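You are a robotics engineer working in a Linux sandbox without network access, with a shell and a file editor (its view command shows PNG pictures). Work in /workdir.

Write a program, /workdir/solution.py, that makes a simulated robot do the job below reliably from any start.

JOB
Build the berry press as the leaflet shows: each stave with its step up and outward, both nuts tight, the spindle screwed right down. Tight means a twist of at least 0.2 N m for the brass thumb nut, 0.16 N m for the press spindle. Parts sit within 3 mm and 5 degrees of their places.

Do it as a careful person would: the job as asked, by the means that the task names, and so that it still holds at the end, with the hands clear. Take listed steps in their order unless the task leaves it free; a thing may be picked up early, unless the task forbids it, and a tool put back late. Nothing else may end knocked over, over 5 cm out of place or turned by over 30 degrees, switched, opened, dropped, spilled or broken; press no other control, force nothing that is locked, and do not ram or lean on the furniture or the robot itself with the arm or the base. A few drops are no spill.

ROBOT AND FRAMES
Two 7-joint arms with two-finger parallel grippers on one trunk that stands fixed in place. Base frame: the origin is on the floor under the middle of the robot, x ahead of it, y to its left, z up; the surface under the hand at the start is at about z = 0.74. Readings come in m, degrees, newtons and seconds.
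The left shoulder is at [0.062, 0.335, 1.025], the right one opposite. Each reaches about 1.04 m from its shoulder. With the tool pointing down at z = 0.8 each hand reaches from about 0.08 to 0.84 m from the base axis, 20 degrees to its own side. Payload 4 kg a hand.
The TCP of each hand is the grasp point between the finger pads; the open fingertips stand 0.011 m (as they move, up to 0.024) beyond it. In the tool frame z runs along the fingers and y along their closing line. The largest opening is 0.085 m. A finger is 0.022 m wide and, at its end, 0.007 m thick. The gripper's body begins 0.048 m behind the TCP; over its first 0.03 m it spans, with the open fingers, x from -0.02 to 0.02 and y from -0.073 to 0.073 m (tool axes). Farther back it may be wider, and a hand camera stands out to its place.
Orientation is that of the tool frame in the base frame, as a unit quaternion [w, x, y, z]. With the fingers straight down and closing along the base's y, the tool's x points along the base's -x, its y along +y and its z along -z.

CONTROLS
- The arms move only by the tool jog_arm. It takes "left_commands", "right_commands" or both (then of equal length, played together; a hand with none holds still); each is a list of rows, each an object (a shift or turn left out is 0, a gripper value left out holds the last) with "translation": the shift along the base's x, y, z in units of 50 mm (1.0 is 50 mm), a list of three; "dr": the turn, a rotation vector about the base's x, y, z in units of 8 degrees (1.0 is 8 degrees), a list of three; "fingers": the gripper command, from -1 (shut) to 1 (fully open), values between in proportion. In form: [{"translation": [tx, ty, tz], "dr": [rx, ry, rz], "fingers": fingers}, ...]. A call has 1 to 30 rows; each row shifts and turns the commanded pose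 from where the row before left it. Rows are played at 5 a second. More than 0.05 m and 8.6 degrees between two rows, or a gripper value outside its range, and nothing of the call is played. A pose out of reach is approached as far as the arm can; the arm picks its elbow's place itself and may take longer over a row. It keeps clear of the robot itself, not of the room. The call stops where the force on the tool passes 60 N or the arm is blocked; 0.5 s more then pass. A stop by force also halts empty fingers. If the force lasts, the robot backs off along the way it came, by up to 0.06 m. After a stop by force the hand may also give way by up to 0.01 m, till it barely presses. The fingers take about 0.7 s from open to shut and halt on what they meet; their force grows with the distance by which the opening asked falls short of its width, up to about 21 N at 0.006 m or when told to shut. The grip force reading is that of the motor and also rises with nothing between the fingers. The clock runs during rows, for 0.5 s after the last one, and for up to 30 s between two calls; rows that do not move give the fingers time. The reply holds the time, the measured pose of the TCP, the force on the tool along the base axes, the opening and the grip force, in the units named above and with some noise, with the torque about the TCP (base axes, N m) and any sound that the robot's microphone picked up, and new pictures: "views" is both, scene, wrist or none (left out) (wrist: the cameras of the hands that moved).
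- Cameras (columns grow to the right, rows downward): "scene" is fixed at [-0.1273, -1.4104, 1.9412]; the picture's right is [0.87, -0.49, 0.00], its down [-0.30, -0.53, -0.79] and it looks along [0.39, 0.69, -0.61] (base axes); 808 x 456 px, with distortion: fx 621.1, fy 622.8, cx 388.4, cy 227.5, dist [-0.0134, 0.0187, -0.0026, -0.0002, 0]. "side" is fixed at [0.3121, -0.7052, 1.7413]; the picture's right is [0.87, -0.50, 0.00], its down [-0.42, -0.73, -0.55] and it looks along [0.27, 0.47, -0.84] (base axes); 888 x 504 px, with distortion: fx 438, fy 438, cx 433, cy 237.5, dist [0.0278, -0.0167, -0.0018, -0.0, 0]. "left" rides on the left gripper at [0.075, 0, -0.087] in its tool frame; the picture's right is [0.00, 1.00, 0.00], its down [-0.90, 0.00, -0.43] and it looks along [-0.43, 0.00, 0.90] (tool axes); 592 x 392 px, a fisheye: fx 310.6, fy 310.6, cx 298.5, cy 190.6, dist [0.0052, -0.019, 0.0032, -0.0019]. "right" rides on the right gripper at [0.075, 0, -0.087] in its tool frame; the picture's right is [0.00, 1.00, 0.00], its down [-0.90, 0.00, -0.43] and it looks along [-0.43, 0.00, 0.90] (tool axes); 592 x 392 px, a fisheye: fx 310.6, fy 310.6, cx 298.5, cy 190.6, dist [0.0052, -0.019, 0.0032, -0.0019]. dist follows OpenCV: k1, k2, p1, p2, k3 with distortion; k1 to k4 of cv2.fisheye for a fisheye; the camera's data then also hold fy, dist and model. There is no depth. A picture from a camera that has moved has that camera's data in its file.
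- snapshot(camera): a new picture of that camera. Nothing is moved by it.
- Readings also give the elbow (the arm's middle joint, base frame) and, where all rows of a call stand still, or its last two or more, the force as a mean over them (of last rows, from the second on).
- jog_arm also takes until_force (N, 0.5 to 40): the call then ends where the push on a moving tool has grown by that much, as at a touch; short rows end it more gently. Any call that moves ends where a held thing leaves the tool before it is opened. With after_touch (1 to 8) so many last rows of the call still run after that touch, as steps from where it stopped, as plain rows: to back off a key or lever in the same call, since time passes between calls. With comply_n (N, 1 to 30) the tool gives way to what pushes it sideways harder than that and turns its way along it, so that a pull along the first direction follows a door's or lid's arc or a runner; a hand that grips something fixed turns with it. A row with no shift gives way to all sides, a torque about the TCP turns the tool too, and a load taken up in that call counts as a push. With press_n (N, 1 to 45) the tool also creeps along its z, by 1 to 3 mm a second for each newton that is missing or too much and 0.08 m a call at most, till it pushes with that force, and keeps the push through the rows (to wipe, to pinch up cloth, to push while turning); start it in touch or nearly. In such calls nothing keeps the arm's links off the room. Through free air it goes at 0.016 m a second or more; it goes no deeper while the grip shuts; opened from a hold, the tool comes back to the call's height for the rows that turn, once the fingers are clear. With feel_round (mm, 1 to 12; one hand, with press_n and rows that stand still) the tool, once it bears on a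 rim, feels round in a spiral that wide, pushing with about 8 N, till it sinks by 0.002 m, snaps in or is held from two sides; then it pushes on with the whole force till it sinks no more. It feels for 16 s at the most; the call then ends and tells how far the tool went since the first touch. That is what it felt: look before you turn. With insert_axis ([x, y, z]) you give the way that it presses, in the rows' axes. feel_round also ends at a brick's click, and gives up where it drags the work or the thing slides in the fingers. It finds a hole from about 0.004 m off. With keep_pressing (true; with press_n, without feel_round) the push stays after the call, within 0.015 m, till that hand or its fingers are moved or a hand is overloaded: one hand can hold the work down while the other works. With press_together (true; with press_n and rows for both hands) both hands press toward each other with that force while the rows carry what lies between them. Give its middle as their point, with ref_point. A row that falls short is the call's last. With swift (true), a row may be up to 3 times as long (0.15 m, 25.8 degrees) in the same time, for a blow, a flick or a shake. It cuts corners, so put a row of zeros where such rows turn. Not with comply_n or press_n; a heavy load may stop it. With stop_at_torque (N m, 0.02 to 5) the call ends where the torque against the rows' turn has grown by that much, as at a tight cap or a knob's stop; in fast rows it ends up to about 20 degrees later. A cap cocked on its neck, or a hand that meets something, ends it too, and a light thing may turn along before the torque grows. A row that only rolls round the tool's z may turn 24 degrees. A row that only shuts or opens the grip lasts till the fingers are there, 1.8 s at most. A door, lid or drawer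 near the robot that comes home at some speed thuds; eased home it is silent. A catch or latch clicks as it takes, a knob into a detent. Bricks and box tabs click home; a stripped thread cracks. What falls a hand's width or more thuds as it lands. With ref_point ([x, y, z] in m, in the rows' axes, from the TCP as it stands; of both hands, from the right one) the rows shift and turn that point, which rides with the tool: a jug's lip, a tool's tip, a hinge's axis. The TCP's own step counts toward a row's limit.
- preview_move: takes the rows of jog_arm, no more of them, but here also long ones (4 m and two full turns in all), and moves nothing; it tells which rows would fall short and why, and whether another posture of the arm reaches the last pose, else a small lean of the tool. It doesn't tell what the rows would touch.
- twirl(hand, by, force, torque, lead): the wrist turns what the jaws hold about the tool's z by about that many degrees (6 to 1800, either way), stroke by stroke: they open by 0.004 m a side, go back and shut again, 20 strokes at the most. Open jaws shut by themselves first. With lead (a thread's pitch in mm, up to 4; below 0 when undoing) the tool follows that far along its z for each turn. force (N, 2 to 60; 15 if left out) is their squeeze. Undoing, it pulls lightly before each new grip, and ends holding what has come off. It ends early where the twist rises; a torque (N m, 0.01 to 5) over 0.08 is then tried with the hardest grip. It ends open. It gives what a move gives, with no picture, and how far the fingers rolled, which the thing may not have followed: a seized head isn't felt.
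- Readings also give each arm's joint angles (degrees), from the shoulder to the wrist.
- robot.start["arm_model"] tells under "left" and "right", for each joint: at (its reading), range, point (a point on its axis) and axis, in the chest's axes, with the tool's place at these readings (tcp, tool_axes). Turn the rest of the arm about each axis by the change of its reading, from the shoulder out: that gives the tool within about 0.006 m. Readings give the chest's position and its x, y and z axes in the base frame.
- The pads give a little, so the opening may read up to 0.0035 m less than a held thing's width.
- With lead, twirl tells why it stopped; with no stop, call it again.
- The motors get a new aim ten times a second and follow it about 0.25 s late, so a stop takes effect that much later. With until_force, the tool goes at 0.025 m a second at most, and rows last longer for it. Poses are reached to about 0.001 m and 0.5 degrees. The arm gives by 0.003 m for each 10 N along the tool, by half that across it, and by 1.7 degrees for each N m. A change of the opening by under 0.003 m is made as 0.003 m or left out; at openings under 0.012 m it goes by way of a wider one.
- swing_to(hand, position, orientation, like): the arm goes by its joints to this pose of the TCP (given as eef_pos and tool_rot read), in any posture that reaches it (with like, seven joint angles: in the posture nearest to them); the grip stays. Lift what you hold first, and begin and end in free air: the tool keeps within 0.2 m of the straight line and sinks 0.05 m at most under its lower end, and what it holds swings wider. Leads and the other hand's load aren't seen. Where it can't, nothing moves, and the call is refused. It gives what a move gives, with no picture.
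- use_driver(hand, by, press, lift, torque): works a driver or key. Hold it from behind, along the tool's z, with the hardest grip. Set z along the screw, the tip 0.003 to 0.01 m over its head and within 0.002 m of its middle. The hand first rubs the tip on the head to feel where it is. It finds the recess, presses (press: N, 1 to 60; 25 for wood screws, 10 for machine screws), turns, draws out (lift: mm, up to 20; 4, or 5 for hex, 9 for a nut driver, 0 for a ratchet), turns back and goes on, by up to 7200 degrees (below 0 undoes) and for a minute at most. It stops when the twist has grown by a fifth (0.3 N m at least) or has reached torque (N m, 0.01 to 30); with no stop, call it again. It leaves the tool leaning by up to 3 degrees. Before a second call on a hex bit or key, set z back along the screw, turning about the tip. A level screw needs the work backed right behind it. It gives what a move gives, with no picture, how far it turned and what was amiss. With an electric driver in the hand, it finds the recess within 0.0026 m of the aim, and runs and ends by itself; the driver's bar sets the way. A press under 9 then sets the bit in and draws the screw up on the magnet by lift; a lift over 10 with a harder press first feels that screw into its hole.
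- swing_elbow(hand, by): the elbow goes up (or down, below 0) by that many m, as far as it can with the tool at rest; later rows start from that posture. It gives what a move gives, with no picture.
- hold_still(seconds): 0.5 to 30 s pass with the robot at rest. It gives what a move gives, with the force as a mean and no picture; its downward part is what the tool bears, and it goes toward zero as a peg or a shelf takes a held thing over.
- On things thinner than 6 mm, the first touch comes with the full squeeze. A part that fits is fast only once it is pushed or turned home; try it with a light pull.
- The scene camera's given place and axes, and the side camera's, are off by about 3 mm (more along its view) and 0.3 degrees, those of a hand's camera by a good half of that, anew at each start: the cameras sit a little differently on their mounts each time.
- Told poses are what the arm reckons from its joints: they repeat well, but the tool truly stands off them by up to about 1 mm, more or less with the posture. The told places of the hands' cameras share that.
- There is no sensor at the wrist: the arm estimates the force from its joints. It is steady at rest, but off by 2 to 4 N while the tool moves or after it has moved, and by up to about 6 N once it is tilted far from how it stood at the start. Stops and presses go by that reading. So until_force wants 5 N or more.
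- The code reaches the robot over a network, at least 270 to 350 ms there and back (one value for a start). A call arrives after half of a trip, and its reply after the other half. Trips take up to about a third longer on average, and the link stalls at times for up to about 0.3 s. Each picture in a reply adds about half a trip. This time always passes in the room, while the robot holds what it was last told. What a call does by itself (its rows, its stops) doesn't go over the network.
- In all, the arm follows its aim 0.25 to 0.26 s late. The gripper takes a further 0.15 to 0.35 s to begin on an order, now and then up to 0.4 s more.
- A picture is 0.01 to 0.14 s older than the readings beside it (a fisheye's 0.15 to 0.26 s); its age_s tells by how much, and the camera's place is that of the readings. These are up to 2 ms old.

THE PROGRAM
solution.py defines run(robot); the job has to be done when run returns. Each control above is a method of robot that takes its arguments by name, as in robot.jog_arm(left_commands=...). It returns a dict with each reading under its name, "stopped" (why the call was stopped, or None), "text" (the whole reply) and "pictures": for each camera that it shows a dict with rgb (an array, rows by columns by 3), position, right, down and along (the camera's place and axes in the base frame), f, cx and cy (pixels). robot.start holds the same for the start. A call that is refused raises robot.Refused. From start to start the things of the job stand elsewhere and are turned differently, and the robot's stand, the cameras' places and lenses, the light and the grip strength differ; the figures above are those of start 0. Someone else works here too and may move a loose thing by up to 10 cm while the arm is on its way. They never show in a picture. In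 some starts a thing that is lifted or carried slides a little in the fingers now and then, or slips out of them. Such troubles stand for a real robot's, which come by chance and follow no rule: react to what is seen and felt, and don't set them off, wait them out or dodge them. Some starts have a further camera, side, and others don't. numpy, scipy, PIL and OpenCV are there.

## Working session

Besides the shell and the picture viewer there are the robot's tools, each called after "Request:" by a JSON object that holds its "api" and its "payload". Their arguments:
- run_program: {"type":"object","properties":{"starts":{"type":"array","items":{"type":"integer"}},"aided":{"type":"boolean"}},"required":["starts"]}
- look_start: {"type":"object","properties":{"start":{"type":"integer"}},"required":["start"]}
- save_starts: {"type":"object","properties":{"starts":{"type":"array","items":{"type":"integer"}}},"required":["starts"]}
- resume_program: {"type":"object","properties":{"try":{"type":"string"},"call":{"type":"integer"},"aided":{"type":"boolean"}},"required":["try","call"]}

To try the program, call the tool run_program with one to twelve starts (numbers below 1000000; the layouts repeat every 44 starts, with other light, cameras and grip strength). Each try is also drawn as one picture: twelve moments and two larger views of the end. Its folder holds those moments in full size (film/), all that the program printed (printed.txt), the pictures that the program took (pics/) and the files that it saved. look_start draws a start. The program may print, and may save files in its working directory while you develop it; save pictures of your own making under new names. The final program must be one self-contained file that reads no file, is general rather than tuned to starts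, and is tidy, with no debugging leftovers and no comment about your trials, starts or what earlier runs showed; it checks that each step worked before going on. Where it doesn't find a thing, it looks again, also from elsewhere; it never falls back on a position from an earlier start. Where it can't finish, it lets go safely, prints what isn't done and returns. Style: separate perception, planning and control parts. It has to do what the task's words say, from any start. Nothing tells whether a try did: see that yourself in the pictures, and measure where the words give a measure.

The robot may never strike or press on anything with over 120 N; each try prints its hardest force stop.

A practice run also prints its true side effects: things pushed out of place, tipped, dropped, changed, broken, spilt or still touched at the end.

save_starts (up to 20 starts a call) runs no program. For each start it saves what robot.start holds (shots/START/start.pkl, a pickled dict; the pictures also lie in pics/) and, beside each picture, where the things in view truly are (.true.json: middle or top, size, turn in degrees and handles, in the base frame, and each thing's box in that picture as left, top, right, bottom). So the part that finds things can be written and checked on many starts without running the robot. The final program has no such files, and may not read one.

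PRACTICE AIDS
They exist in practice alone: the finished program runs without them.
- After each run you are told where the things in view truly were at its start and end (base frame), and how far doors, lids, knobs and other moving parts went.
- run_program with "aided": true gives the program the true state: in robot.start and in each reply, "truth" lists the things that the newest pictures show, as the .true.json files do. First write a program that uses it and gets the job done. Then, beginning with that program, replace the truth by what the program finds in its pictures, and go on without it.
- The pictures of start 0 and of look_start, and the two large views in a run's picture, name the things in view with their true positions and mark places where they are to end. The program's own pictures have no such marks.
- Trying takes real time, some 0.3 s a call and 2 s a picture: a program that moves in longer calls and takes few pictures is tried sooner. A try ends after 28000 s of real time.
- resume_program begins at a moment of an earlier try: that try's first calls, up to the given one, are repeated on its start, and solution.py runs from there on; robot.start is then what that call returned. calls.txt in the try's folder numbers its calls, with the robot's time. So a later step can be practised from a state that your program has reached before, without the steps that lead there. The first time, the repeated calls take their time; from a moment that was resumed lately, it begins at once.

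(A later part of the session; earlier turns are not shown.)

```bash
cd /workdir; sed -i 's/        for _ in range(4):\n            self.look_at_basket/X/' src/h_job.py; cat src/a_geometry.py src/b_shapes.py
```

```text
"""Builds the berry press shown on the leaflet.

The file has five parts: geometry (frames, solids, the parts' shapes), perception,
planning, control, and the job's steps. Lengths are in m, angles in degrees, and
poses are 4 x 4 matrices in the base frame.
"""
import contextlib
import copy
import functools
import itertools
import math

import cv2
import numpy as np
from scipy.optimize import least_squares
from scipy.spatial import cKDTree
from scipy.spatial.transform import Rotation

# =====================================================================================
# Geometry
# =====================================================================================

UP = np.array([0.0, 0.0, 1.0])


class Trouble(Exception):
    """A step did not work out."""


class NoWay(Trouble):
    """No plan was found, so nothing has moved."""


def frame(position=(0, 0, 0), yaw=0.0):
    c, s = math.cos(math.radians(yaw)), math.sin(math.radians(yaw))
    x, y, z = position
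    return np.array([[c, -s, 0, x], [s, c, 0, y], [0, 0, 1, z], [0, 0, 0, 1.0]])


def turned(rotation_vector):
    pose = np.eye(4)
    pose[:3, :3] = cv2.Rodrigues(np.radians(np.array(rotation_vector, float)))[0]
    return pose


def shifted(pose, by):
    return frame(by) @ pose


def raised(pose, by):
    return shifted(pose, (0, 0, by))


def inverse(pose):
    return np.linalg.inv(pose)


def apply(pose, points):
    return np.asarray(points, float) @ pose[:3, :3].T + pose[:3, 3]


def backed(pose, by):
    """The tool drawn back along its own axis."""
    return pose @ frame((0, 0, -by))


def place_of(pose):
    return pose[:3, 3].copy()


def yaw_of(pose):
    return math.degrees(math.atan2(pose[1, 0], pose[0, 0]))


def tilt_of(pose):
    return math.degrees(math.acos(np.clip(pose[2, 2], -1, 1)))


def rotation_between(start, end):
    return Rotation.from_matrix(end[:3, :3] @ start[:3, :3].T).as_rotvec(degrees=True)


def gap(a, b):
    """Level distance between two poses."""
    return math.hypot(a[0, 3] - b[0, 3], a[1, 3] - b[1, 3])


def wrap(angle, period=360.0):
    return (angle + period / 2) % period - period / 2


def heading(yaw):
    return np.array([math.cos(math.radians(yaw)), math.sin(math.radians(yaw)), 0.0])


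def bearing(vector):
    return math.degrees(math.atan2(vector[1], vector[0]))


def unit(vectors):
    return vectors / np.maximum(np.linalg.norm(vectors, axis=-1, keepdims=True), 1e-12)


def ring(radius, z, count, first=0.0):
    angles = np.radians(first) + np.arange(count) * 2 * np.pi / count
    return np.stack([radius * np.cos(angles), radius * np.sin(angles), np.full(count, z)], axis=1)


def steps(low, high, spacing):
    return np.linspace(low, high, max(2, int(math.ceil((high - low) / spacing)) + 1))


def ramp(values, low, high):
    return np.clip((values - low) / (high - low), 0, 1)


def inset(corners, points):
    """How far inside a convex polygon the points lie, seen from above."""
    middle, depths = corners.mean(axis=0), []
    for a, b in zip(corners, np.roll(corners, 1, axis=0)):
        normal = unit(np.array([a[1] - b[1], b[0] - a[0]]))
        depths.append((points[..., :2] - a) @ normal * np.sign((middle - a) @ normal))
    return np.min(depths, axis=0)


def blend(start, end, share):
    """A pose on the way between two upright ones."""
    return frame(place_of(start) + share * (place_of(end) - place_of(start)),
                 yaw_of(start) + share * wrap(yaw_of(end) - yaw_of(start)))


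def _slab(origin, direction, half):
    direction = np.where(np.abs(direction) < 1e-12, 1e-12, direction)
    a, b = (-half - origin) / direction, (half - origin) / direction
    return np.minimum(a, b), np.maximum(a, b)


def _barrel(origin, direction, radius):
    a = np.maximum(direction[:, 0] ** 2 + direction[:, 1] ** 2, 1e-18)
    b = direction[:, :2] @ origin[:2]
    root = np.sqrt(np.maximum(b * b - a * (origin[:2] @ origin[:2] - radius ** 2), 0))
    return (-b - root) / a, (-b + root) / a


class Box:
    """A cuboid between bounds along the axes of `pose`, which is given in its part's frame."""

    def __init__(self, xs, ys, zs, paint=None, pose=np.eye(4)):
        bounds = np.array([xs, ys, zs], float)
        self.half = np.abs(bounds[:, 1] - bounds[:, 0]) / 2
        self.pose = pose @ frame(bounds.mean(axis=1))
        self.paint = paint

    def distance(self, points):
        over = np.abs(points) - self.half
        return np.linalg.norm(np.maximum(over, 0), axis=-1) + np.minimum(over.max(axis=-1), 0)

    def entry(self, origin, directions):
        """Multiples of `directions` at which rays enter; inf where they miss."""
        near, far = _slab(origin, directions, self.half)
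        near, far = near.max(axis=1), far.min(axis=1)
        return np.where((near < far) & (far > 0), near, np.inf)

    @functools.lru_cache(maxsize=2000)
    def surface(self, spacing):
        axes = [steps(-h, h, spacing) for h in self.half]
        points = np.stack(np.meshgrid(*axes), axis=-1).reshape(-1, 3)
        return points[(np.abs(points) >= self.half - 1e-9).any(axis=1)]

    def outline(self, eye, spacing):
        """Points on the silhouette, its direction there, and the way into the solid."""
        rows = []
        axes = np.eye(3)
        for face, side in itertools.permutations(range(3), 2):
            along = 3 - face - side
            for sign in (-1, 1):
                if abs(eye[face]) <= self.half[face] or sign * eye[side] > self.half[side]:
                    continue
                corner = axes[face] * self.half[face] * np.sign(eye[face]) + axes[side] * self.half[side] * sign
                reach = self.half[along] - min(0.0015, 0.4 * self.half[along])
                rows += [(corner + axes[along] * t, axes[along], -sign * axes[side])
                         for t in steps(-reach, reach, spacing)]
        return np.array(rows).reshape(-1, 3, 3)


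class Tube:
    """A cylinder along the z of `pose`, hollow if it has a bore (a radius)."""

    def __init__(self, radius, zs, paint=None, bore=0.0, pose=np.eye(4)):
        self.radius, self.bore, self.paint = radius, bore, paint
        self.half = np.array([radius, radius, abs(zs[1] - zs[0]) / 2])
        self.pose = pose @ frame((0, 0, (zs[0] + zs[1]) / 2))

    def distance(self, points):
        r = np.hypot(points[..., 0], points[..., 1])
        across = np.maximum(r - self.radius, self.bore - r) if self.bore else r - self.radius
        over = np.abs(points[..., 2]) - self.half[2]
        return np.hypot(np.maximum(across, 0), np.maximum(over, 0)) + np.minimum(np.maximum(across, over), 0)

    def entry(self, origin, directions):
        near, far = _slab(origin[2], directions[:, 2], self.half[2])
        a, b = _barrel(origin, directions, self.radius)
        near, far = np.maximum(near, a), np.minimum(far, b)
        if self.bore:
            a, b = _barrel(origin, directions, self.bore)
            near = np.where((a < near) & (near < b), b, near)
        return np.where((near < far) & (far > 0), near, np.inf)

    @functools.lru_cache(maxsize=2000)
    def surface(self, spacing):
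        radii = steps(self.bore, self.radius, spacing)
        heights = steps(-self.half[2], self.half[2], spacing)
        circles = {(r, z) for r in radii for z in (heights[0], heights[-1])} | {(self.radius, z) for z in heights}
        return np.vstack([ring(r, z, max(1 if r == 0 else 6, int(2 * np.pi * r / spacing)))
                          for r, z in sorted(circles)])

    def outline(self, eye, spacing):
        rows = []
        level = math.hypot(eye[0], eye[1])
        for z in (-self.half[2], self.half[2]):
            cap_seen = eye[2] * np.sign(z) > self.half[2]
            for radius, sense in ((self.radius, 1), (self.bore, -1)):
                if radius == 0 or (sense < 0 and not cap_seen):
                    continue
                for out in ring(1.0, 0.0, max(16, int(2 * np.pi * radius / spacing))):
                    wall_seen = sense * (out @ eye - radius) > 0
                    point, tangent = radius * out + z * UP, np.array([-out[1], out[0], 0.0])
                    if cap_seen and (not wall_seen or (sense < 0 and self.bore < 0.01)):
                        rows.append((point, tangent, -sense * out))
                    elif wall_seen and not cap_seen:
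                        rows.append((point, tangent, -np.sign(z) * UP))
        if level > self.radius:
            spread = math.degrees(math.acos(self.radius / level))
            for out in (heading(bearing(eye) + spread), heading(bearing(eye) - spread)):
                rows += [(self.radius * out + z * UP, UP, -out)
                         for z in 0.85 * steps(-self.half[2], self.half[2], spacing)]
        return np.array(rows).reshape(-1, 3, 3)


class Thing:
    """Solids at a pose."""

    def __init__(self, kind, pose, solids=None):
        self.kind, self.pose = kind, pose
        self.solids = SHAPES[kind] if solids is None else solids

    def at(self, pose):
        return Thing(self.kind, pose, self.solids)

    def distance(self, points):
        return np.min([s.distance(apply(inverse(self.pose @ s.pose), points)) for s in self.solids], axis=0)

    def entries(self, eye, directions):
        """One row for each solid: where the rays from `eye` enter it."""
        rows = []
        for solid in self.solids:
            back = inverse(self.pose @ solid.pose)
            rows.append(solid.entry(apply(back, eye), directions @ back[:3, :3].T))
        return np.array(rows)

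    def surface(self, spacing=0.008):
        return np.vstack([apply(self.pose @ s.pose, s.surface(spacing)) for s in self.solids])


def joined(main, *more):
    """Several things as one, at the pose of the first."""
    solids = list(main.solids)
    for thing in more:
        for solid in map(copy.copy, thing.solids):
            solid.pose = inverse(main.pose) @ thing.pose @ solid.pose
            solids.append(solid)
    return Thing(main.kind, main.pose, solids)


# Each part's origin lies in the middle of its underside. The x axis points to the base's two
# close pins, along the pan's spout, to the side of a stave that has the step, and along the beam.
TABLE_Z = 0.74
BASE_TOP, PIN_HEIGHT = 0.028, 0.012
ROD_Y, THREAD_TOP, ROD_TOP = 0.1, 0.181, 0.192
PAN_RADIUS, PAN_WALL, PAN_HEIGHT, PAN_PLATE = 0.066, 0.004, 0.03, 0.022
SLOT_RADIUS, SLOT_FLOOR = 0.044, 0.004
STAVE_STEP, STAVE_LENGTH, TAB_MIDDLE = 0.075, 0.095, -0.0025
HOOP_RADIUS, HOOP_WALL, HOOP_HEIGHT = 0.0505, 0.004, 0.016
STAMP_HEIGHT = 0.097
POST_HEIGHT = 0.124
BEAM_HEIGHT = 0.022
NUT_HEIGHT, NUT_COLLAR = 0.015, 0.005
BLOCK_HEIGHT = 0.036
SHAFT_LENGTH, BAR_Z, BAR_LENGTH, SPINDLE_LENGTH = 0.06, 0.0695, 0.055, 0.079

PINS = [(0.0706, -0.0135), (0.0706, 0.0135), (-0.051, -0.051), (-0.051, 0.051)]
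PAN_HOLES = np.vstack([ring(r, PAN_PLATE, n, 90) for r, n in ((0.0084, 6), (0.0175, 12), (0.0266, 18))])
PAN_SLOTS = [frame(yaw=36 * k) @ frame((SLOT_RADIUS, 0, SLOT_FLOOR)) for k in range(10)]
RACK_SLOTS = [frame((x, y, 0.005)) for x in (0.026, -0.026) for y in (-0.084, -0.042, 0, 0.042, 0.084)]
ALONG_X = turned((0, 90, 0))
ALONG_Y = turned((-90, 0, 0))
SPOUT = Tube(0.0055, (PAN_RADIUS, 0.098), "white", pose=frame((0, 0, 0.012)) @ ALONG_X)

SHAPES = {
    "base": [Box((-0.08, 0.08), (-0.125, 0.125), (0.004, BASE_TOP - 0.0035), "wood")]
    + [Tube(0.004, (BASE_TOP, ROD_TOP - 0.001), "steel", pose=frame((0, y, 0))) for y in (-ROD_Y, ROD_Y)]
    + [Tube(0.004, (BASE_TOP, BASE_TOP + PIN_HEIGHT), pose=frame((x, y, 0))) for x, y in PINS]
    + [Box((-0.0765, 0.0765), (-0.1215, 0.1215), (0.02, BASE_TOP))],
    "pan": [Tube(PAN_RADIUS, (0, PAN_HEIGHT), "enamel", bore=PAN_RADIUS - PAN_WALL),
            Tube(0.053, (0, PAN_PLATE)), Tube(PAN_RADIUS - PAN_WALL, (0, 0.003)), SPOUT],
    "stave": [Box((-0.006, 0.006), (-0.01, 0.01), (0, STAVE_STEP), "pale"),
              Box((-0.006, 0.001), (-0.01, 0.01), (STAVE_STEP, STAVE_LENGTH - 0.003), "pale"),
              Box((-0.006, -0.002), (-0.01, 0.01), (STAVE_LENGTH - 0.003, STAVE_LENGTH), "pale")],
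    "hoop": [Tube(HOOP_RADIUS, (0, HOOP_HEIGHT), "green", bore=HOOP_RADIUS - HOOP_WALL)],
    "stamp": [Tube(0.036, (0, 0.012), "wood"), Tube(0.014, (0.012, STAMP_HEIGHT), "wood")],
    "post": [Tube(0.015, (0, POST_HEIGHT), "wood", bore=0.005)],
    "beam": [Box((-0.12, 0.12), (-0.0168, 0.0168), (0, BEAM_HEIGHT), "green")],
    "nut": [Tube(0.013, (NUT_COLLAR, NUT_HEIGHT), "brass"), Tube(0.008, (0, NUT_COLLAR), "collar")],
    "spindle": [Tube(0.006, (0, SHAFT_LENGTH), "steel"), Tube(0.0095, (SHAFT_LENGTH, SPINDLE_LENGTH), "steel"),
                Tube(0.0068, (-BAR_LENGTH / 2, BAR_LENGTH / 2), "black", pose=frame((0, 0, BAR_Z)) @ ALONG_Y)],
    "rack": [Box((-0.047, 0.047), (-0.106, 0.106), (0, 0.022), "dark")],
    "block": [Box((-0.0315, 0.0315), (-0.0315, 0.0315), (0, BLOCK_HEIGHT), "dark")],
    "leaflet": [Box((0, 0.3), (-0.21, 0.21), (-0.003, 0), "white", pose=turned((0, -60.5, 0))),
                Box((0.15, 0.152), (-0.21, 0.21), (0, 0.26)), Box((0, 0.18), (-0.21, 0.21), (0, 0.002))],
}


def middle_of(thing):
    points = thing.at(np.eye(4)).surface()
    return apply(thing.pose, (points.min(axis=0) + points.max(axis=0)) / 2)


def at_rest(kind, tilt, roll=0):
    """A part rolled about its z axis, tipped toward x and set on something level with its middle over the origin."""
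    thing = Thing(kind, turned((0, tilt, 0)) @ frame(yaw=roll))
    return shifted(thing.pose, -np.array([*middle_of(thing)[:2], thing.surface()[:, 2].min()]))


# How each kind can rest on something level; the usual way comes first.
REST_POSES = {kind: [np.eye(4)] for kind in SHAPES}
REST_POSES["stave"] += [at_rest("stave", 90, roll) for roll in (0, 90, 180, 270)]
REST_POSES["post"] += [at_rest("post", 90)]
REST_POSES["stamp"] += [at_rest("stamp", 104.5), at_rest("stamp", 180)]
REST_POSES["beam"] += [at_rest("beam", 90), at_rest("beam", 90, 90), at_rest("beam", 180)]
REST_POSES["nut"] += [at_rest("nut", 45), at_rest("nut", 90), at_rest("nut", 180)]
REST_POSES["spindle"] = [frame((-0.04, 0, 0.006)) @ turned((0, 86.7, 0))]

STAVE_FACES = [Box((0.001, 0.006), (-0.01, 0.01), (STAVE_STEP, STAVE_STEP + 0.0001), "ledge"),
               Box((0.006, 0.0061), (-0.01, 0.01), (0, STAVE_STEP), "front"),
               Box((-0.0061, -0.006), (-0.01, 0.01), (0, STAVE_LENGTH), "back")]
STAVE_TOP = Box((-0.006, -0.002), (-0.01, 0.01), (STAVE_LENGTH - 0.0001, STAVE_LENGTH), "pale")
BUSH = Tube(0.012, (BEAM_HEIGHT, BEAM_HEIGHT + 0.0001), "brass", bore=0.0063)
BUSH_RIM = Tube(0.012, (BEAM_HEIGHT, BEAM_HEIGHT + 0.0001), "brass")
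STAMP_CAP = Tube(0.014, (STAMP_HEIGHT - 0.0001, STAMP_HEIGHT), "brass")
NUT_FACES = [Tube(0.0123, (NUT_HEIGHT - 0.0001, NUT_HEIGHT), "top", bore=0.005),
             Tube(0.0123, (NUT_COLLAR, NUT_COLLAR + 0.0001), "underside"), Tube(0.0077, (0, 0.0001), "end", bore=0.0045)]
TELLTALES = {"stave": STAVE_FACES, "beam": [BUSH], "nut": NUT_FACES}
BEAM_HOLES = np.array([(-ROD_Y, 0, 0), (ROD_Y, 0, 0)])
RODS = [frame((0, y, 0)) for y in (ROD_Y, -ROD_Y)]
ON_BASE = frame((0, 0, BASE_TOP))
NUT_PITCH, SPINDLE_PITCH = 0.00125, 0.005
MAX_OPENING = 0.085


def with_telltales(thing):
    """A part with the marks that tell which way round it is."""
    return Thing(thing.kind, thing.pose, SHAPES[thing.kind] + TELLTALES.get(thing.kind, []))


def filled_rack(pose, marks=()):
    return joined(Thing("rack", pose), *(Thing("stave", pose @ slot, [*SHAPES["stave"], *marks]) for slot in RACK_SLOTS))


def turns_of(pose, kind):
    """The poses in which a part looks and works just as at `pose`."""
    yaws = {"pan": (0,), "stave": (0,), "beam": (0, 180)}.get(kind, range(0, 360, 30))
    return [pose @ frame(yaw=yaw) for yaw in yaws]


def fingertip(opening):
    """How far the fingertips stand beyond the TCP; they swing forward as they shut."""
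    return math.sqrt(0.0575 ** 2 - (opening / 2 - 0.0057) ** 2) - 0.033


def gripper(pose, opening):
    return Thing("gripper", pose, gripper_solids(round(opening, 3)))


@functools.lru_cache(maxsize=None)
def gripper_solids(opening):
    """The hand in its tool frame; the first nine solids are those that its camera sees."""
    def link(start, end, half_width):
        dy, dz = end[0] - start[0], end[1] - start[1]
        place = frame((0, *start)) @ turned((-math.degrees(math.atan2(dy, dz)), 0, 0))
        return Box((-half_width, half_width), (-0.006, 0.006), (-0.005, math.hypot(dy, dz) + 0.005), pose=place)

    tip, pad = fingertip(opening), opening / 2
    crank = 0.8 * (1 - opening / MAX_OPENING)
    knuckle = (0.0306 + 0.0315 * math.cos(crank) + 0.0041 * math.sin(crank),
               -0.0835 + 0.0315 * math.sin(crank) - 0.0041 * math.cos(crank))
    solids = []
    for s in (-1, 1):
        solids += [Box((-0.011, 0.011), (s * pad, s * (pad + 0.0075)), (tip - 0.04, tip)),
                   link((s * 0.0132, -0.0775), (s * (pad + 0.0075), tip - 0.0445), 0.0195),
                   link((s * (pad + 0.0075), tip - 0.0445), (s * (pad + 0.0255), tip - 0.051), 0.0135),
                   link((s * knuckle[0], knuckle[1]), (s * (pad + 0.0255), tip - 0.051), 0.0145)]
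    solids += [Box((-0.02, 0.02), (-0.04, 0.04), (-0.1, -0.066)),
               Tube(0.0385, (-0.145, -0.095)),
               Box((-0.058, -0.03), (-0.018, 0.018), (-0.118, -0.08)),
               Box((0.062, 0.098), (-0.016, 0.016), (-0.115, -0.081)),
               Box((0.03, 0.077), (-0.046, 0.046), (-0.162, -0.14)),
               Tube(0.047, (-0.35, -0.145))]
    return solids
```

```bash
cd /workdir; sed -n '1,116p;147,254p;305,400p' src/c_vision.py
```

```text
# =====================================================================================
# Perception
# =====================================================================================

CAMERA = frame((0.075, 0, -0.087)) @ turned((0, -25.5, 0)) @ frame(yaw=90)
WARM = np.array([0.7, 0.2, -0.7])
GREEN = np.array([-0.55, 0.6, -0.55])
BRIGHT = np.array([0.58, 0.58, 0.58])
# A thread makes an outline ragged, so that only this share of it can be found.
SMOOTH_SHARE = {"spindle": 0.7}


class View:
    """One picture of a hand's fisheye camera, with the hand's pose at that moment."""

    def __init__(self, picture, tcp, opening, mount=np.eye(4)):
        self.rgb = np.asarray(picture["rgb"], np.float32)
        self.focal = np.array([picture["f"], picture.get("fy", picture["f"])])
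        self.centre = np.array([picture["cx"], picture["cy"]])
        self.dist = np.asarray(picture["dist"], float)
        u, _, vt = np.linalg.svd(np.array([picture["right"], picture["down"], picture["along"]]).T)
        self.tool = frame(tcp)
        self.tool[:3, :3] = u @ vt @ CAMERA[:3, :3].T
        self.opening, self.mount = opening, mount
        self._free = None

    @property
    def pose(self):
        return self.tool @ CAMERA @ self.mount

    @property
    def eye(self):
        return place_of(self.pose)

    def _stretch(self, angle):
        square = angle * angle
        k = self.dist
        return 1 + square * (k[0] + square * (k[1] + square * (k[2] + square * k[3])))

    def project(self, points, pose=None):
        q = apply(inverse(self.pose if pose is None else pose), points)
        r = np.maximum(np.hypot(q[..., 0], q[..., 1]), 1e-12)
        angle = np.minimum(np.arctan2(r, q[..., 2]), 1.4)
        return q[..., :2] * (angle * self._stretch(angle) / r)[..., None] * self.focal + self.centre

    def rays(self, pixels):
        flat = (np.asarray(pixels, float) - self.centre) / self.focal
        r = np.maximum(np.linalg.norm(flat, axis=-1), 1e-12)
        angle = r
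        for _ in range(6):
            angle = r / self._stretch(np.minimum(angle, 1.4))
        local = np.concatenate([flat * (np.sin(angle) / r)[..., None], np.cos(angle)[..., None]], axis=-1)
        return local @ self.pose[:3, :3].T

    def on_level(self, pixels, z):
        rays = self.rays(pixels)
        return self.eye + rays * ((z - self.eye[2]) / np.minimum(rays[..., 2], -1e-3))[..., None]

    @property
    def free(self):
        """1 where the picture shows the room, 0 on the own fingers and beyond the lens."""
        if self._free is None:
            height, width = self.rgb.shape[:2]
            covered = np.ones((height, width), np.uint8)
            cv2.circle(covered, tuple(int(c) for c in self.centre), int(1.04 * self.focal[0]), 0, -1)
            solids = gripper(self.tool, self.opening).solids
            for group in (solids[:1], solids[1:4], solids[4:5], solids[5:8]):
                self.blot(covered, np.vstack([apply(self.tool @ s.pose, s.surface(0.02)) for s in group]))
            covered[int(self.centre[1] + 0.53 * self.focal[1]):] = 1
            self._free = 1 - cv2.dilate(covered, np.ones((5, 5), np.uint8)).astype(np.float32)
        return self._free

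    def greens(self):
        """This view with only its green things bright."""
        view = copy.copy(self)
        red, green, blue = np.moveaxis(self.rgb, -1, 0)
        view.rgb = np.dstack([3 * np.maximum(green - np.maximum(red, blue), 0)] * 3)
        return view

    def silhouette(self, thing):
        covered = np.zeros(self.rgb.shape[:2], np.uint8)
        for solid in thing.solids:
            self.blot(covered, apply(thing.pose @ solid.pose, solid.surface(0.01)))
        return cv2.dilate(covered, np.ones((3, 3), np.uint8))

    def blot(self, mask, points):
        """Marks the convex hull of these points in a mask of the picture's size."""
        cv2.fillConvexPoly(mask, cv2.convexHull(np.round(self.project(points)).astype(np.int32)), 1)

    @staticmethod
    def sample(image, pixels):
        """The image at these pixels; zero beyond its borders."""
        pixels = np.asarray(pixels, np.float32)
        count = pixels[..., 0].size
        grid = np.zeros((max(1, -(-count // 1024)) * 1024, 2), np.float32)
        grid[:count] = pixels.reshape(-1, 2)
        values = cv2.remap(image, grid.reshape(-1, 1024, 2), None, cv2.INTER_LINEAR)
        return values.reshape(-1, *image.shape[2:])[:count].reshape(pixels.shape[:-1] + image.shape[2:])

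    def shows(self, points, things=()):
        """Which of the points are in the picture and hidden by none of the things."""
        seen = self.sample(self.free, self.project(points)) > 0.99
        sight = points - self.eye
        short = 1 - 0.001 / np.linalg.norm(sight, axis=1)
        for thing in things:
            seen &= thing.entries(self.eye, sight).min(axis=0) > short
        return seen


def nudge(step):
    """A small change of pose from three shifts and a rotation vector."""
    return frame(step[:3]) @ turned(step[3:])


    along = np.stack([normals[:, 1], -normals[:, 0]], axis=1)[:, None]
    profile = sum(view.sample(view.rgb, line + t * along) for t in (-1, 0, 1)) / 3
    change = profile[:, 4:] + profile[:, 3:-1] - profile[:, 1:-3] - profile[:, :-4]
    strength = np.linalg.norm(change, axis=2) / 2
    if contrast is not None:
        strength *= np.clip(3 * (change @ contrast) / (2 * strength + 1e-6), 0, 1)
    free = view.sample(view.free, line) > 0.99
    strength *= free[:, 4:] & free[:, :-4]
    offsets = offsets[2:-2]
    inner = strength[:, 1:-1]
    peaks = inner * ((inner >= strength[:, :-2]) & (inner > strength[:, 2:]))
    best = np.argmax(np.sqrt(peaks) * np.exp(-0.3 * (offsets[1:-1] / radius) ** 2), axis=1)
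    rows = np.arange(len(pixels))
    a, b, c = strength[rows, best], strength[rows, best + 1], strength[rows, best + 2]
    fine = np.clip(0.5 * (a - c) / np.minimum(a - 2 * b + c, -1e-6), -0.5, 0.5)
    return offsets[best + 1] + 0.5 * fine, peaks[rows, best]


def spot_map(view, size, place):
    """How much each pixel looks like the middle of a dark spot of this size near the place."""
    sigma = max(0.9, 0.3 * view.focal[0] * size / np.linalg.norm(place - view.eye))
    grey = np.log(view.rgb.mean(axis=2) + 8)
    return cv2.GaussianBlur(grey, (0, 0), 2.2 * sigma) - cv2.GaussianBlur(grey, (0, 0), sigma)


def find_spots(view, points, size, radius):
    """The pixel of a dark spot of this size near each point, and how distinct it is."""
    depth = spot_map(view, size, points.mean(axis=0))
    span = np.arange(-radius - 1, radius + 2)
    window = np.round(view.project(points))[:, None, None] + np.stack(np.meshgrid(span, span), axis=-1)
    values = view.sample(depth, window)
    rows = np.arange(len(points))
    i, j = np.unravel_index(values[:, 1:-1, 1:-1].reshape(len(points), -1).argmax(axis=1), (len(span) - 2,) * 2)
    i, j = i + 1, j + 1
    top = values[rows, i, j]
    fine, is_peak = [], np.ones(len(points), bool)
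    for a, c in ((values[rows, i, j - 1], values[rows, i, j + 1]), (values[rows, i - 1, j], values[rows, i + 1, j])):
        fine.append(np.clip(0.5 * (a - c) / np.minimum(a - 2 * top + c, -1e-6), -0.5, 0.5))
        is_peak &= (top >= a) & (top >= c)
    return window[rows, i, j] + np.stack(fine, axis=1), top * is_peak


class Fit:
    """A fitted pose; support is the share of the expected marks that were found in their places."""

    def __init__(self, pose, support, count):
        self.pose, self.support, self.count = pose, support, count

    def good(self, support=0.5, count=12):
        return self.support >= support and self.count >= count


def edge_marks(thing, view, others, radius, contrast):
    points, normals = visible_outline(thing, view, others)
    if not len(points):
        return points, normals, normals, np.zeros(0)
    pixels = view.project(points)
    offset, strength = find_edges(view, pixels, normals, radius, contrast)
    return points, pixels + offset[:, None] * normals, normals, np.clip((strength - 6) / 18, 0, 1)


def spot_marks(thing, view, others, radius, spots, size):
    points = apply(thing.pose, spots)
    points = points[view.shows(points + 0.0005 * thing.pose[:3, 2], [thing, *others])]
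    if not len(points):
        return points, np.zeros((0, 2)), np.zeros((0, 2)), np.zeros(0)
    pixels, depth = find_spots(view, points, size, int(math.ceil(radius)))
    normals = np.repeat(np.eye(2), len(points), axis=0)
    return np.tile(points, (2, 1)), np.tile(pixels, (2, 1)), normals, np.tile(np.clip((depth - 0.015) / 0.03, 0, 1), 2)


def fit_pose(thing, views, freedom, marks, radii=(5, 3, 2), pivot=None):
    """Moves the thing till its marks lie where the pictures show them.

    `marks(thing, view, radius)` gives points, the pixels found for them, the directions in
    which these count, and weights. `freedom` is how far the thing may be expected to shift
    and turn, along and about the axes of `pivot`.
    """
    pivot = thing.pose if pivot is None else pivot
    freedom, back = np.array(freedom, float), inverse(pivot)
    free, state = np.flatnonzero(freedom), np.zeros(6)
    support, count = 0.0, 0

    def motion(values):
        return pivot @ nudge(values * freedom) @ back

    for radius in radii:
        now = motion(state)
        found = [marks(thing.at(now @ thing.pose), view, radius) for view in views]
        weights = np.concatenate([f[3] for f in found])
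        count = len(weights)
        if count < 4:
            break

        def misses(values):
            move = motion(values) @ inverse(now)
            return np.concatenate([np.sum((view.project(apply(move, points)) - pixels) * normals, axis=1)
                                   for view, (points, pixels, normals, _) in zip(views, found)])

        for scale in (0.6 * radius, 0.4 * radius, 0.25 * radius, 0.25 * radius):
            miss = misses(state)
            slopes = np.stack([(misses(state + 1e-3 * np.eye(6)[k]) - miss) / 1e-3 for k in free], axis=1)
            weighted = slopes * (weights / (1 + (miss / scale) ** 2) ** 2)[:, None]
            state[free] -= np.linalg.solve(weighted.T @ slopes + np.eye(len(free)), weighted.T @ miss + state[free])
        support = float(np.mean((np.abs(misses(state)) < 1.0) & (weights > 0.2)))
    return Fit(motion(state) @ thing.pose, support / SMOOTH_SHARE.get(thing.kind, 1), count)


        mount = nudge(x[:6] * spread)
        return np.concatenate([(view.project(apply(pan_pose(x), holes), view.tool @ CAMERA @ mount) - pixels).ravel()
                               for view, holes, pixels in seen] + [0.7 * x[:6]])

    best = least_squares(misses, least_squares(misses, np.zeros(9)).x, loss="soft_l1", f_scale=0.5).x
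    for view in views:
        view.mount = nudge(best[:6] * spread)
    return views[0].mount, turned_by_spout(pan.at(pan_pose(best)), views, others)
```

```bash
cd /workdir; awk 'length>120 {print FILENAME":"FNR": "$0}' src/*.py | sed 's/^src\///'; python3 -c "import black" 2>&1; python3 -c "import autopep8" 2>&1 | tail -1
```

```text
b_shapes.py:79:              Tube(0.0123, (NUT_COLLAR, NUT_COLLAR + 0.0001), "underside"), Tube(0.0077, (0, 0.0001), "end", bore=0.0045)]
b_shapes.py:94:     return joined(Thing("rack", pose), *(Thing("stave", pose @ slot, [*SHAPES["stave"], *marks]) for slot in RACK_SLOTS))
c_vision.py:118:     """Points on the thing's silhouette, about one for every two pixels of it, with their image normals pointing inward."""
c_vision.py:137:         counts = np.diff(np.cumsum(keep * np.minimum(2, 5 * np.linalg.norm(along, axis=1))).round(), prepend=0).astype(int)
c_vision.py:269:     scores = np.array([view.sample(depth, view.project(apply(pan.pose, shifts + apply(frame(yaw=turn), PAN_HOLES)))).sum(axis=1)
c_vision.py:276:     """The pan's holes look alike every 60 degrees. Its spout and the bright webs between its slots tell its true pose."""
d_scene.py:108:                         - cv2.filter2D(evidence(level)[1], -1, band / band_area) for level, (inside, band) in cuts.items())
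d_scene.py:125:         return fit_outline(thing, self.views, ON_TABLE, others, CONTRAST[thing.kind], (4, 3, 2), frame(place_of(thing.pose)))
d_scene.py:130:             spout = sum(self.share("plain", apply(thing.pose, ring(r, 0.014, 180)), others) for r in (0.078, 0.085, 0.092))
d_scene.py:134:             return max(thing.pose, thing.pose @ frame(yaw=180), key=lambda pose: self.share("brass", apply(pose, pins), others).sum())
d_scene.py:227:         drooping = (thing.at(pivot @ turned((angle, 0, 0)) @ inverse(pivot) @ thing.pose) for angle in range(-20, 21, 5))
d_scene.py:228:         return fit if fit.good(0.8) else max((fit_holes(search_holes(pan, views[0]), views, freedom, (), (4, 3, 2), pivot)
d_scene.py:243:     slid = max((fit_outline(thing.at(guess), views, 2 * freedom, others, None, (10, 6, 4, 3, 2), pivot) for guess in guesses),
d_scene.py:252:     return np.mean([fit_outline(thing, views, (0.0007, 0.0007, 0.001, 1.5, 1.5, 1.5), others, contrast, (4, 3, 2)).support
d_scene.py:259:                             CONTRAST[thing.kind], (12, 8, 4, 3, 2)) for by in steps(0, height, 0.008)), key=lambda fit: fit.support)
d_scene.py:268:         fits = (fit_outline(guess, views, (0.0003, 0.0003, 0.005, 0, 0, 6), (), None, (8, 5, 3, 2)) for guess in guesses)
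d_scene.py:320:     return np.maximum(np.tanh((unlike - misfit(tint, mean, spread)) / 2), ramp(view.rgb.max(axis=2), 200, 235) - 1) * (kinds != kind)
d_scene.py:340:     for floor, rest in itertools.product({TABLE_Z, max([TABLE_Z, *(middle[2] - np.array(drops))])}, REST_POSES[thing.kind]):
d_scene.py:358:     fit = fit_outline(rim, best_views(beam, views, others, 3), (0.002, 0.002, 0, 0, 0, 0), [*others, beam], None, (4, 3, 2))
d_scene.py:386:         return max((fit_outline(marked.at(pivot @ inverse(middle)), views, (0.005, 0.005, 0.006, 6, 6, 12), others, None, radii, pivot)
d_scene.py:425:             chances = (image[..., 0] > 0) * cv2.erode(np.maximum(image[..., 1], 0), np.ones((2, 2))).astype(float) + 1e-9
d_scene.py:426:             rows, columns = np.unravel_index(self.random.choice(chances.size, 8000, p=chances.ravel() / chances.sum()), chances.shape)
d_scene.py:544:         lost = [name for name in LOOSE if name not in self.fitted and (name == self.handled or not self._confirmed(name, survey))]
e_planning.py:111:     poses = [within_reach(side, tool_pose(place_of(pose), yaw, lean + share * (outward - lean))) for share in (0, 0.3, 0.6, 1)]
e_planning.py:149:     stations = [at_height(body, pose, SKIM) for a, b in zip(stops, stops[1:]) for pose in (a, *line_between(side, a, b, 0.02))]
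e_planning.py:151:     for free, run in itertools.groupby(stations, lambda pose: strain(side, pose) < 1 and clearance(body, pose, points) > 0.03):
e_planning.py:180:     return [tool_pose((x - back * (x > 0.4), sign * (y + aside), 1.07), sign * yaw, leaning(0, lean)) for x, y, lean in LOOKOUTS]
e_planning.py:202:     for aside, lean, turn, distance in itertools.product(range(-75, 76, 25), (35, 45, 55), (0, -60, 60, -90, 90), (0.2, 0.25)):
e_planning.py:227:         return min((fingertip(self.width) - z[(np.abs(x) < 0.0105) & (np.abs(y - side * self.width / 2) < 0.0005)]).max(initial=0)
e_planning.py:263:         return [Grip(0.0445 * heading(a) + 0.008 * UP, 0, a + turn, 0, 0.012, 0.012) for a in range(0, 360, 36) for turn in (-90, 90)]
e_planning.py:281:         return [Grip((0, 0, POST_HEIGHT - 0.025), 0.01, yaw, lean, 0.03, 0.016) for yaw in ALL_ROUND for lean in (0, 20)]
e_planning.py:297:         return [(frame(HOOP_MIDDLE * heading(a) + 0.011 * UP, a + turn), 0.0085, HOOP_WALL) for a in ALL_ROUND for turn in (-90, 90)]
e_planning.py:342:         if math.isfinite(costs[index]) and all(has_room(raised(pose, by), grip.loose, points) for by in (0, 0.04, 0.09)):
e_planning.py:378:     """How a part is best set down: the usual way, else halfway there, else upside down. Each is a list of like poses."""
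e_planning.py:391:         footprint = places[:, None] + np.unique(thing.at(frame(yaw=yaw) @ rests[0]).surface(0.02)[:, :2].round(3), axis=0)
e_planning.py:478:         passing = min(board.at(blend(base.pose, site, share)).distance(points).min() for share in (0.1, 0.2, 0.35, 0.5, 0.7, 0.85))
e_planning.py:479:         if board.at(site).distance(points).min() < (0.035 if tall else 0.025) or (tall and passing < min(0.015, start - 0.002)):
e_planning.py:501:         total = cost + sum({"pan": 1.0, "block": math.inf, "rack": math.inf, "leaflet": math.inf}.get(name, 0.3) for name in names)
g_skills.py:30:         hand.move(*(load_route if hand.load else route)(hand.side, hand.aim, target, hand.body, self.surroundings(hand)))
g_skills.py:57:         hand.go(within_reach(hand.side, raised(hand.aim, max(0.0, PARK[hand.side][2, 3] - hand.aim[2, 3]))), pace=STEADY)
g_skills.py:105:             found = Hunt(views, kind_of(name), self.scene.others(name), self.scene.table).find() if views else self.scene[name]
g_skills.py:226:             plan = plan_move(self.scene[name], self.scene.obstacles(name), kept_clear, self.scene.table, self.tried_grips)
g_skills.py:314:             hand.follow([shifted(hand.aim, offset) for offset in (*ring(0.002, 0, 8), *ring(0.003, 0, 8), (0, 0, 0))], press_n=7)
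g_skills.py:324:             stopped = self.link.call("jog_arm", **{f"{side}_commands": plans[side][0] for side in plans}, **options)["stopped"]
h_job.py:30:                 *((f"the stave in slot {k + 1}", functools.partial(self.fit_stave, k)) for k in REAR_SLOTS + FRONT_SLOTS),
h_job.py:107:         goal = self.seat(hand, lambda: self.line_up(hand, reference, place, entry + 0.016), entry, max(entry - 0.008, entry / 2))
h_job.py:184:             self.travel(hand, shifted(lookout, (place_of(pan.pose) - place_of(goal) + 0.02 * lookout[:3, 0]) * (1, 1, 0)))
h_job.py:224:         """The pan has play between its pins, and so have the hoop and the stamp on it. Slides one to the base's middle."""
h_job.py:228:             side, grip = choose_grip(part, sliding_grips(name), self.scene.obstacles(name), lambda s, g: 0, self.tried_grips)
h_job.py:294:         """Runs a nut down till it is on the beam and the twist has risen twice in a row, then gives it a last hard turn."""
h_job.py:298:         hand = self.use(min(SHOULDER, key=lambda side: gap(self.hands[side].aim, axis) + 0.1 * gap(frame(SHOULDER[side]), axis)))
h_job.py:360:             return frame(place_of(spindle.pose), middle + 20 + wrap(yaw_of(spindle.pose) - middle - 20, 180)) @ grip.pose
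h_job.py:383:             if stopped and twist - hand.twist() > 0.25 and self.measure_on_thread(hand, "spindle") < SPINDLE_SEAT + 0.002:
Traceback (most recent call last):
  File "<string>", line 1, in <module>
    import black
ModuleNotFoundError: No module named 'black'
ModuleNotFoundError: No module named 'autopep8'
```

```bash
cd /workdir; cp -r src /tmp/src_prewrap; cat > dev/wrap.py <<'E'
import re,glob,ast
def spots(line):
    stack=[]; out=[]; q=None
    for i,c in enumerate(line):
        if q:
            if c==q: q=None
            continue
        if c in '"\'': q=c
        elif c in '([{': stack.append(i)
        elif c in ')]}':
            if stack: stack.pop()
        elif c==' ' and i>len(line)-len(line.lstrip()):
            rank=0 if re.match(r' for ',line[i:]) else 1 if re.match(r' (if|and|or) ',line[i:]) else 2 if line[i-1]==',' else 3 if re.match(r' [+-] ',line[i:]) else None
            if rank is not None and stack and not re.search(r'(for|lambda) [\w, ]*,$',line[:i]): out.append((len(stack),rank,i,stack[-1]+1))
    return out
for f in sorted(glob.glob('src/*.py')):
    old=open(f).read(); new=[]
    for l in old.split('\n'):
        if len(l)>120 and '"""' not in l:
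            c=[s for s in spots(l) if s[2]<=120 and s[3]+len(l)-s[2]-1<=120]
            if c:
                d,r,i,ind=min(c,key=lambda s:(s[0],s[1],s[2] if s[1]==0 else -s[2]))
                new+=[l[:i],' '*ind+l[i+1:]]; print(new[-2]);print(new[-1]); continue
        new.append(l)
    new='\n'.join(new); assert ast.dump(ast.parse(new))==ast.dump(ast.parse(old)); open(f,'w').write(new)
E
python3 dev/wrap.py; echo ------; awk 'length>120 {print FILENAME":"FNR": "$0}' src/*.py | sed 's/^src\///'
```

```text
             Tube(0.0123, (NUT_COLLAR, NUT_COLLAR + 0.0001), "underside"), Tube(0.0077, (0, 0.0001), "end",
                                                                                bore=0.0045)]
    return joined(Thing("rack", pose),
                  *(Thing("stave", pose @ slot, [*SHAPES["stave"], *marks]) for slot in RACK_SLOTS))
        counts = np.diff(np.cumsum(keep * np.minimum(2, 5 * np.linalg.norm(along, axis=1))).round(),
                         prepend=0).astype(int)
    scores = np.array([view.sample(depth, view.project(apply(pan.pose,
                                                             shifts + apply(frame(yaw=turn), PAN_HOLES)))).sum(axis=1)
                        - cv2.filter2D(evidence(level)[1], -1, band / band_area) for level, (inside,
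                                                                                             band) in cuts.items())
        return fit_outline(thing, self.views, ON_TABLE, others, CONTRAST[thing.kind], (4, 3, 2),
                           frame(place_of(thing.pose)))
            spout = sum(self.share("plain", apply(thing.pose, ring(r, 0.014, 180)), others)
                        for r in (0.078, 0.085, 0.092))
            return max(thing.pose, thing.pose @ frame(yaw=180),
                       key=lambda pose: self.share("brass", apply(pose, pins), others).sum())
        drooping = (thing.at(pivot @ turned((angle, 0, 0)) @ inverse(pivot) @ thing.pose)
                    for angle in range(-20, 21, 5))
        return fit if fit.good(0.8) else max((fit_holes(search_holes(pan, views[0]), views, freedom, (), (4, 3, 2),
                                                        pivot)
    slid = max((fit_outline(thing.at(guess), views, 2 * freedom, others, None, (10, 6, 4, 3, 2), pivot)
                for guess in guesses),
    return np.mean([fit_outline(thing, views, (0.0007, 0.0007, 0.001, 1.5, 1.5, 1.5), others, contrast,
                                (4, 3, 2)).support
                            CONTRAST[thing.kind], (12, 8, 4, 3,
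                                                   2)) for by in steps(0, height, 0.008)), key=lambda fit: fit.support)
        fits = (fit_outline(guess, views, (0.0003, 0.0003, 0.005, 0, 0, 6), (), None, (8, 5, 3, 2))
                for guess in guesses)
    return np.maximum(np.tanh((unlike - misfit(tint, mean, spread)) / 2),
                      ramp(view.rgb.max(axis=2), 200, 235) - 1) * (kinds != kind)
    for floor, rest in itertools.product({TABLE_Z, max([TABLE_Z, *(middle[2] - np.array(drops))])},
                                         REST_POSES[thing.kind]):
    fit = fit_outline(rim, best_views(beam, views, others, 3), (0.002, 0.002, 0, 0, 0, 0), [*others, beam], None,
                      (4, 3, 2))
        return max((fit_outline(marked.at(pivot @ inverse(middle)), views, (0.005, 0.005, 0.006, 6, 6, 12), others,
                                None, radii, pivot)
            chances = (image[..., 0] > 0) * cv2.erode(np.maximum(image[..., 1], 0),
                                                      np.ones((2, 2))).astype(float) + 1e-9
            rows, columns = np.unravel_index(self.random.choice(chances.size, 8000, p=chances.ravel() / chances.sum()),
                                             chances.shape)
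        lost = [name for name in LOOSE if name not in self.fitted
                and (name == self.handled or not self._confirmed(name, survey))]
    poses = [within_reach(side, tool_pose(place_of(pose), yaw, lean + share * (outward - lean)))
             for share in (0, 0.3, 0.6, 1)]
    stations = [at_height(body, pose, SKIM)
                for a, b in zip(stops, stops[1:]) for pose in (a, *line_between(side, a, b, 0.02))]
    for free, run in itertools.groupby(stations, lambda pose: strain(side, pose) < 1
                                       and clearance(body, pose, points) > 0.03):
    return [tool_pose((x - back * (x > 0.4), sign * (y + aside), 1.07), sign * yaw, leaning(0, lean))
            for x, y, lean in LOOKOUTS]
    for aside, lean, turn, distance in itertools.product(range(-75, 76, 25), (35, 45, 55), (0, -60, 60, -90, 90),
                                                         (0.2, 0.25)):
        return min((fingertip(self.width)
                    - z[(np.abs(x) < 0.0105) & (np.abs(y - side * self.width / 2) < 0.0005)]).max(initial=0)
        return [Grip(0.0445 * heading(a) + 0.008 * UP, 0, a + turn, 0, 0.012, 0.012)
                for a in range(0, 360, 36) for turn in (-90, 90)]
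        return [Grip((0, 0, POST_HEIGHT - 0.025), 0.01, yaw, lean, 0.03, 0.016)
                for yaw in ALL_ROUND for lean in (0, 20)]
        return [(frame(HOOP_MIDDLE * heading(a) + 0.011 * UP, a + turn), 0.0085, HOOP_WALL)
                for a in ALL_ROUND for turn in (-90, 90)]
        if math.isfinite(costs[index]) and all(has_room(raised(pose, by), grip.loose, points)
                                               for by in (0, 0.04, 0.09)):
        footprint = places[:, None] + np.unique(thing.at(frame(yaw=yaw) @ rests[0]).surface(0.02)[:, :2].round(3),
                                                axis=0)
        passing = min(board.at(blend(base.pose, site, share)).distance(points).min()
                      for share in (0.1, 0.2, 0.35, 0.5, 0.7, 0.85))
        if board.at(site).distance(points).min() < (0.035 if tall else 0.025) or (tall and passing < min(0.015, start
                                                                                                         - 0.002)):
        total = cost + sum({"pan": 1.0, "block": math.inf, "rack": math.inf, "leaflet": math.inf}.get(name, 0.3)
                           for name in names)
        hand.move(*(load_route
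                    if hand.load else route)(hand.side, hand.aim, target, hand.body, self.surroundings(hand)))
        hand.go(within_reach(hand.side, raised(hand.aim, max(0.0, PARK[hand.side][2, 3] - hand.aim[2, 3]))),
                pace=STEADY)
            found = Hunt(views, kind_of(name), self.scene.others(name),
                         self.scene.table).find() if views else self.scene[name]
            plan = plan_move(self.scene[name], self.scene.obstacles(name), kept_clear, self.scene.table,
                             self.tried_grips)
            hand.follow([shifted(hand.aim, offset) for offset in (*ring(0.002, 0, 8), *ring(0.003, 0, 8), (0, 0, 0))],
                        press_n=7)
            stopped = self.link.call("jog_arm", **{f"{side}_commands": plans[side][0] for side in plans},
                                     **options)["stopped"]
                *((f"the stave in slot {k + 1}", functools.partial(self.fit_stave, k))
                  for k in REAR_SLOTS + FRONT_SLOTS),
        goal = self.seat(hand, lambda: self.line_up(hand, reference, place, entry + 0.016), entry,
                         max(entry - 0.008, entry / 2))
            self.travel(hand,
                        shifted(lookout, (place_of(pan.pose) - place_of(goal) + 0.02 * lookout[:3, 0]) * (1, 1, 0)))
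            side, grip = choose_grip(part, sliding_grips(name), self.scene.obstacles(name), lambda s, g: 0,
                                     self.tried_grips)
        hand = self.use(min(SHOULDER,
                            key=lambda side: gap(self.hands[side].aim, axis) + 0.1 * gap(frame(SHOULDER[side]), axis)))
            return frame(place_of(spindle.pose),
                         middle + 20 + wrap(yaw_of(spindle.pose) - middle - 20, 180)) @ grip.pose
            if stopped and twist - hand.twist() > 0.25 and self.measure_on_thread(hand,
                                                                                  "spindle") < SPINDLE_SEAT + 0.002:
------
c_vision.py:118:     """Points on the thing's silhouette, about one for every two pixels of it, with their image normals pointing inward."""
c_vision.py:278:     """The pan's holes look alike every 60 degrees. Its spout and the bright webs between its slots tell its true pose."""
e_planning.py:388:     """How a part is best set down: the usual way, else halfway there, else upside down. Each is a list of like poses."""
h_job.py:227:         """The pan has play between its pins, and so have the hoop and the stamp on it. Slides one to the base's middle."""
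h_job.py:298:         """Runs a nut down till it is on the beam and the twist has risen twice in a row, then gives it a last hard turn."""
```

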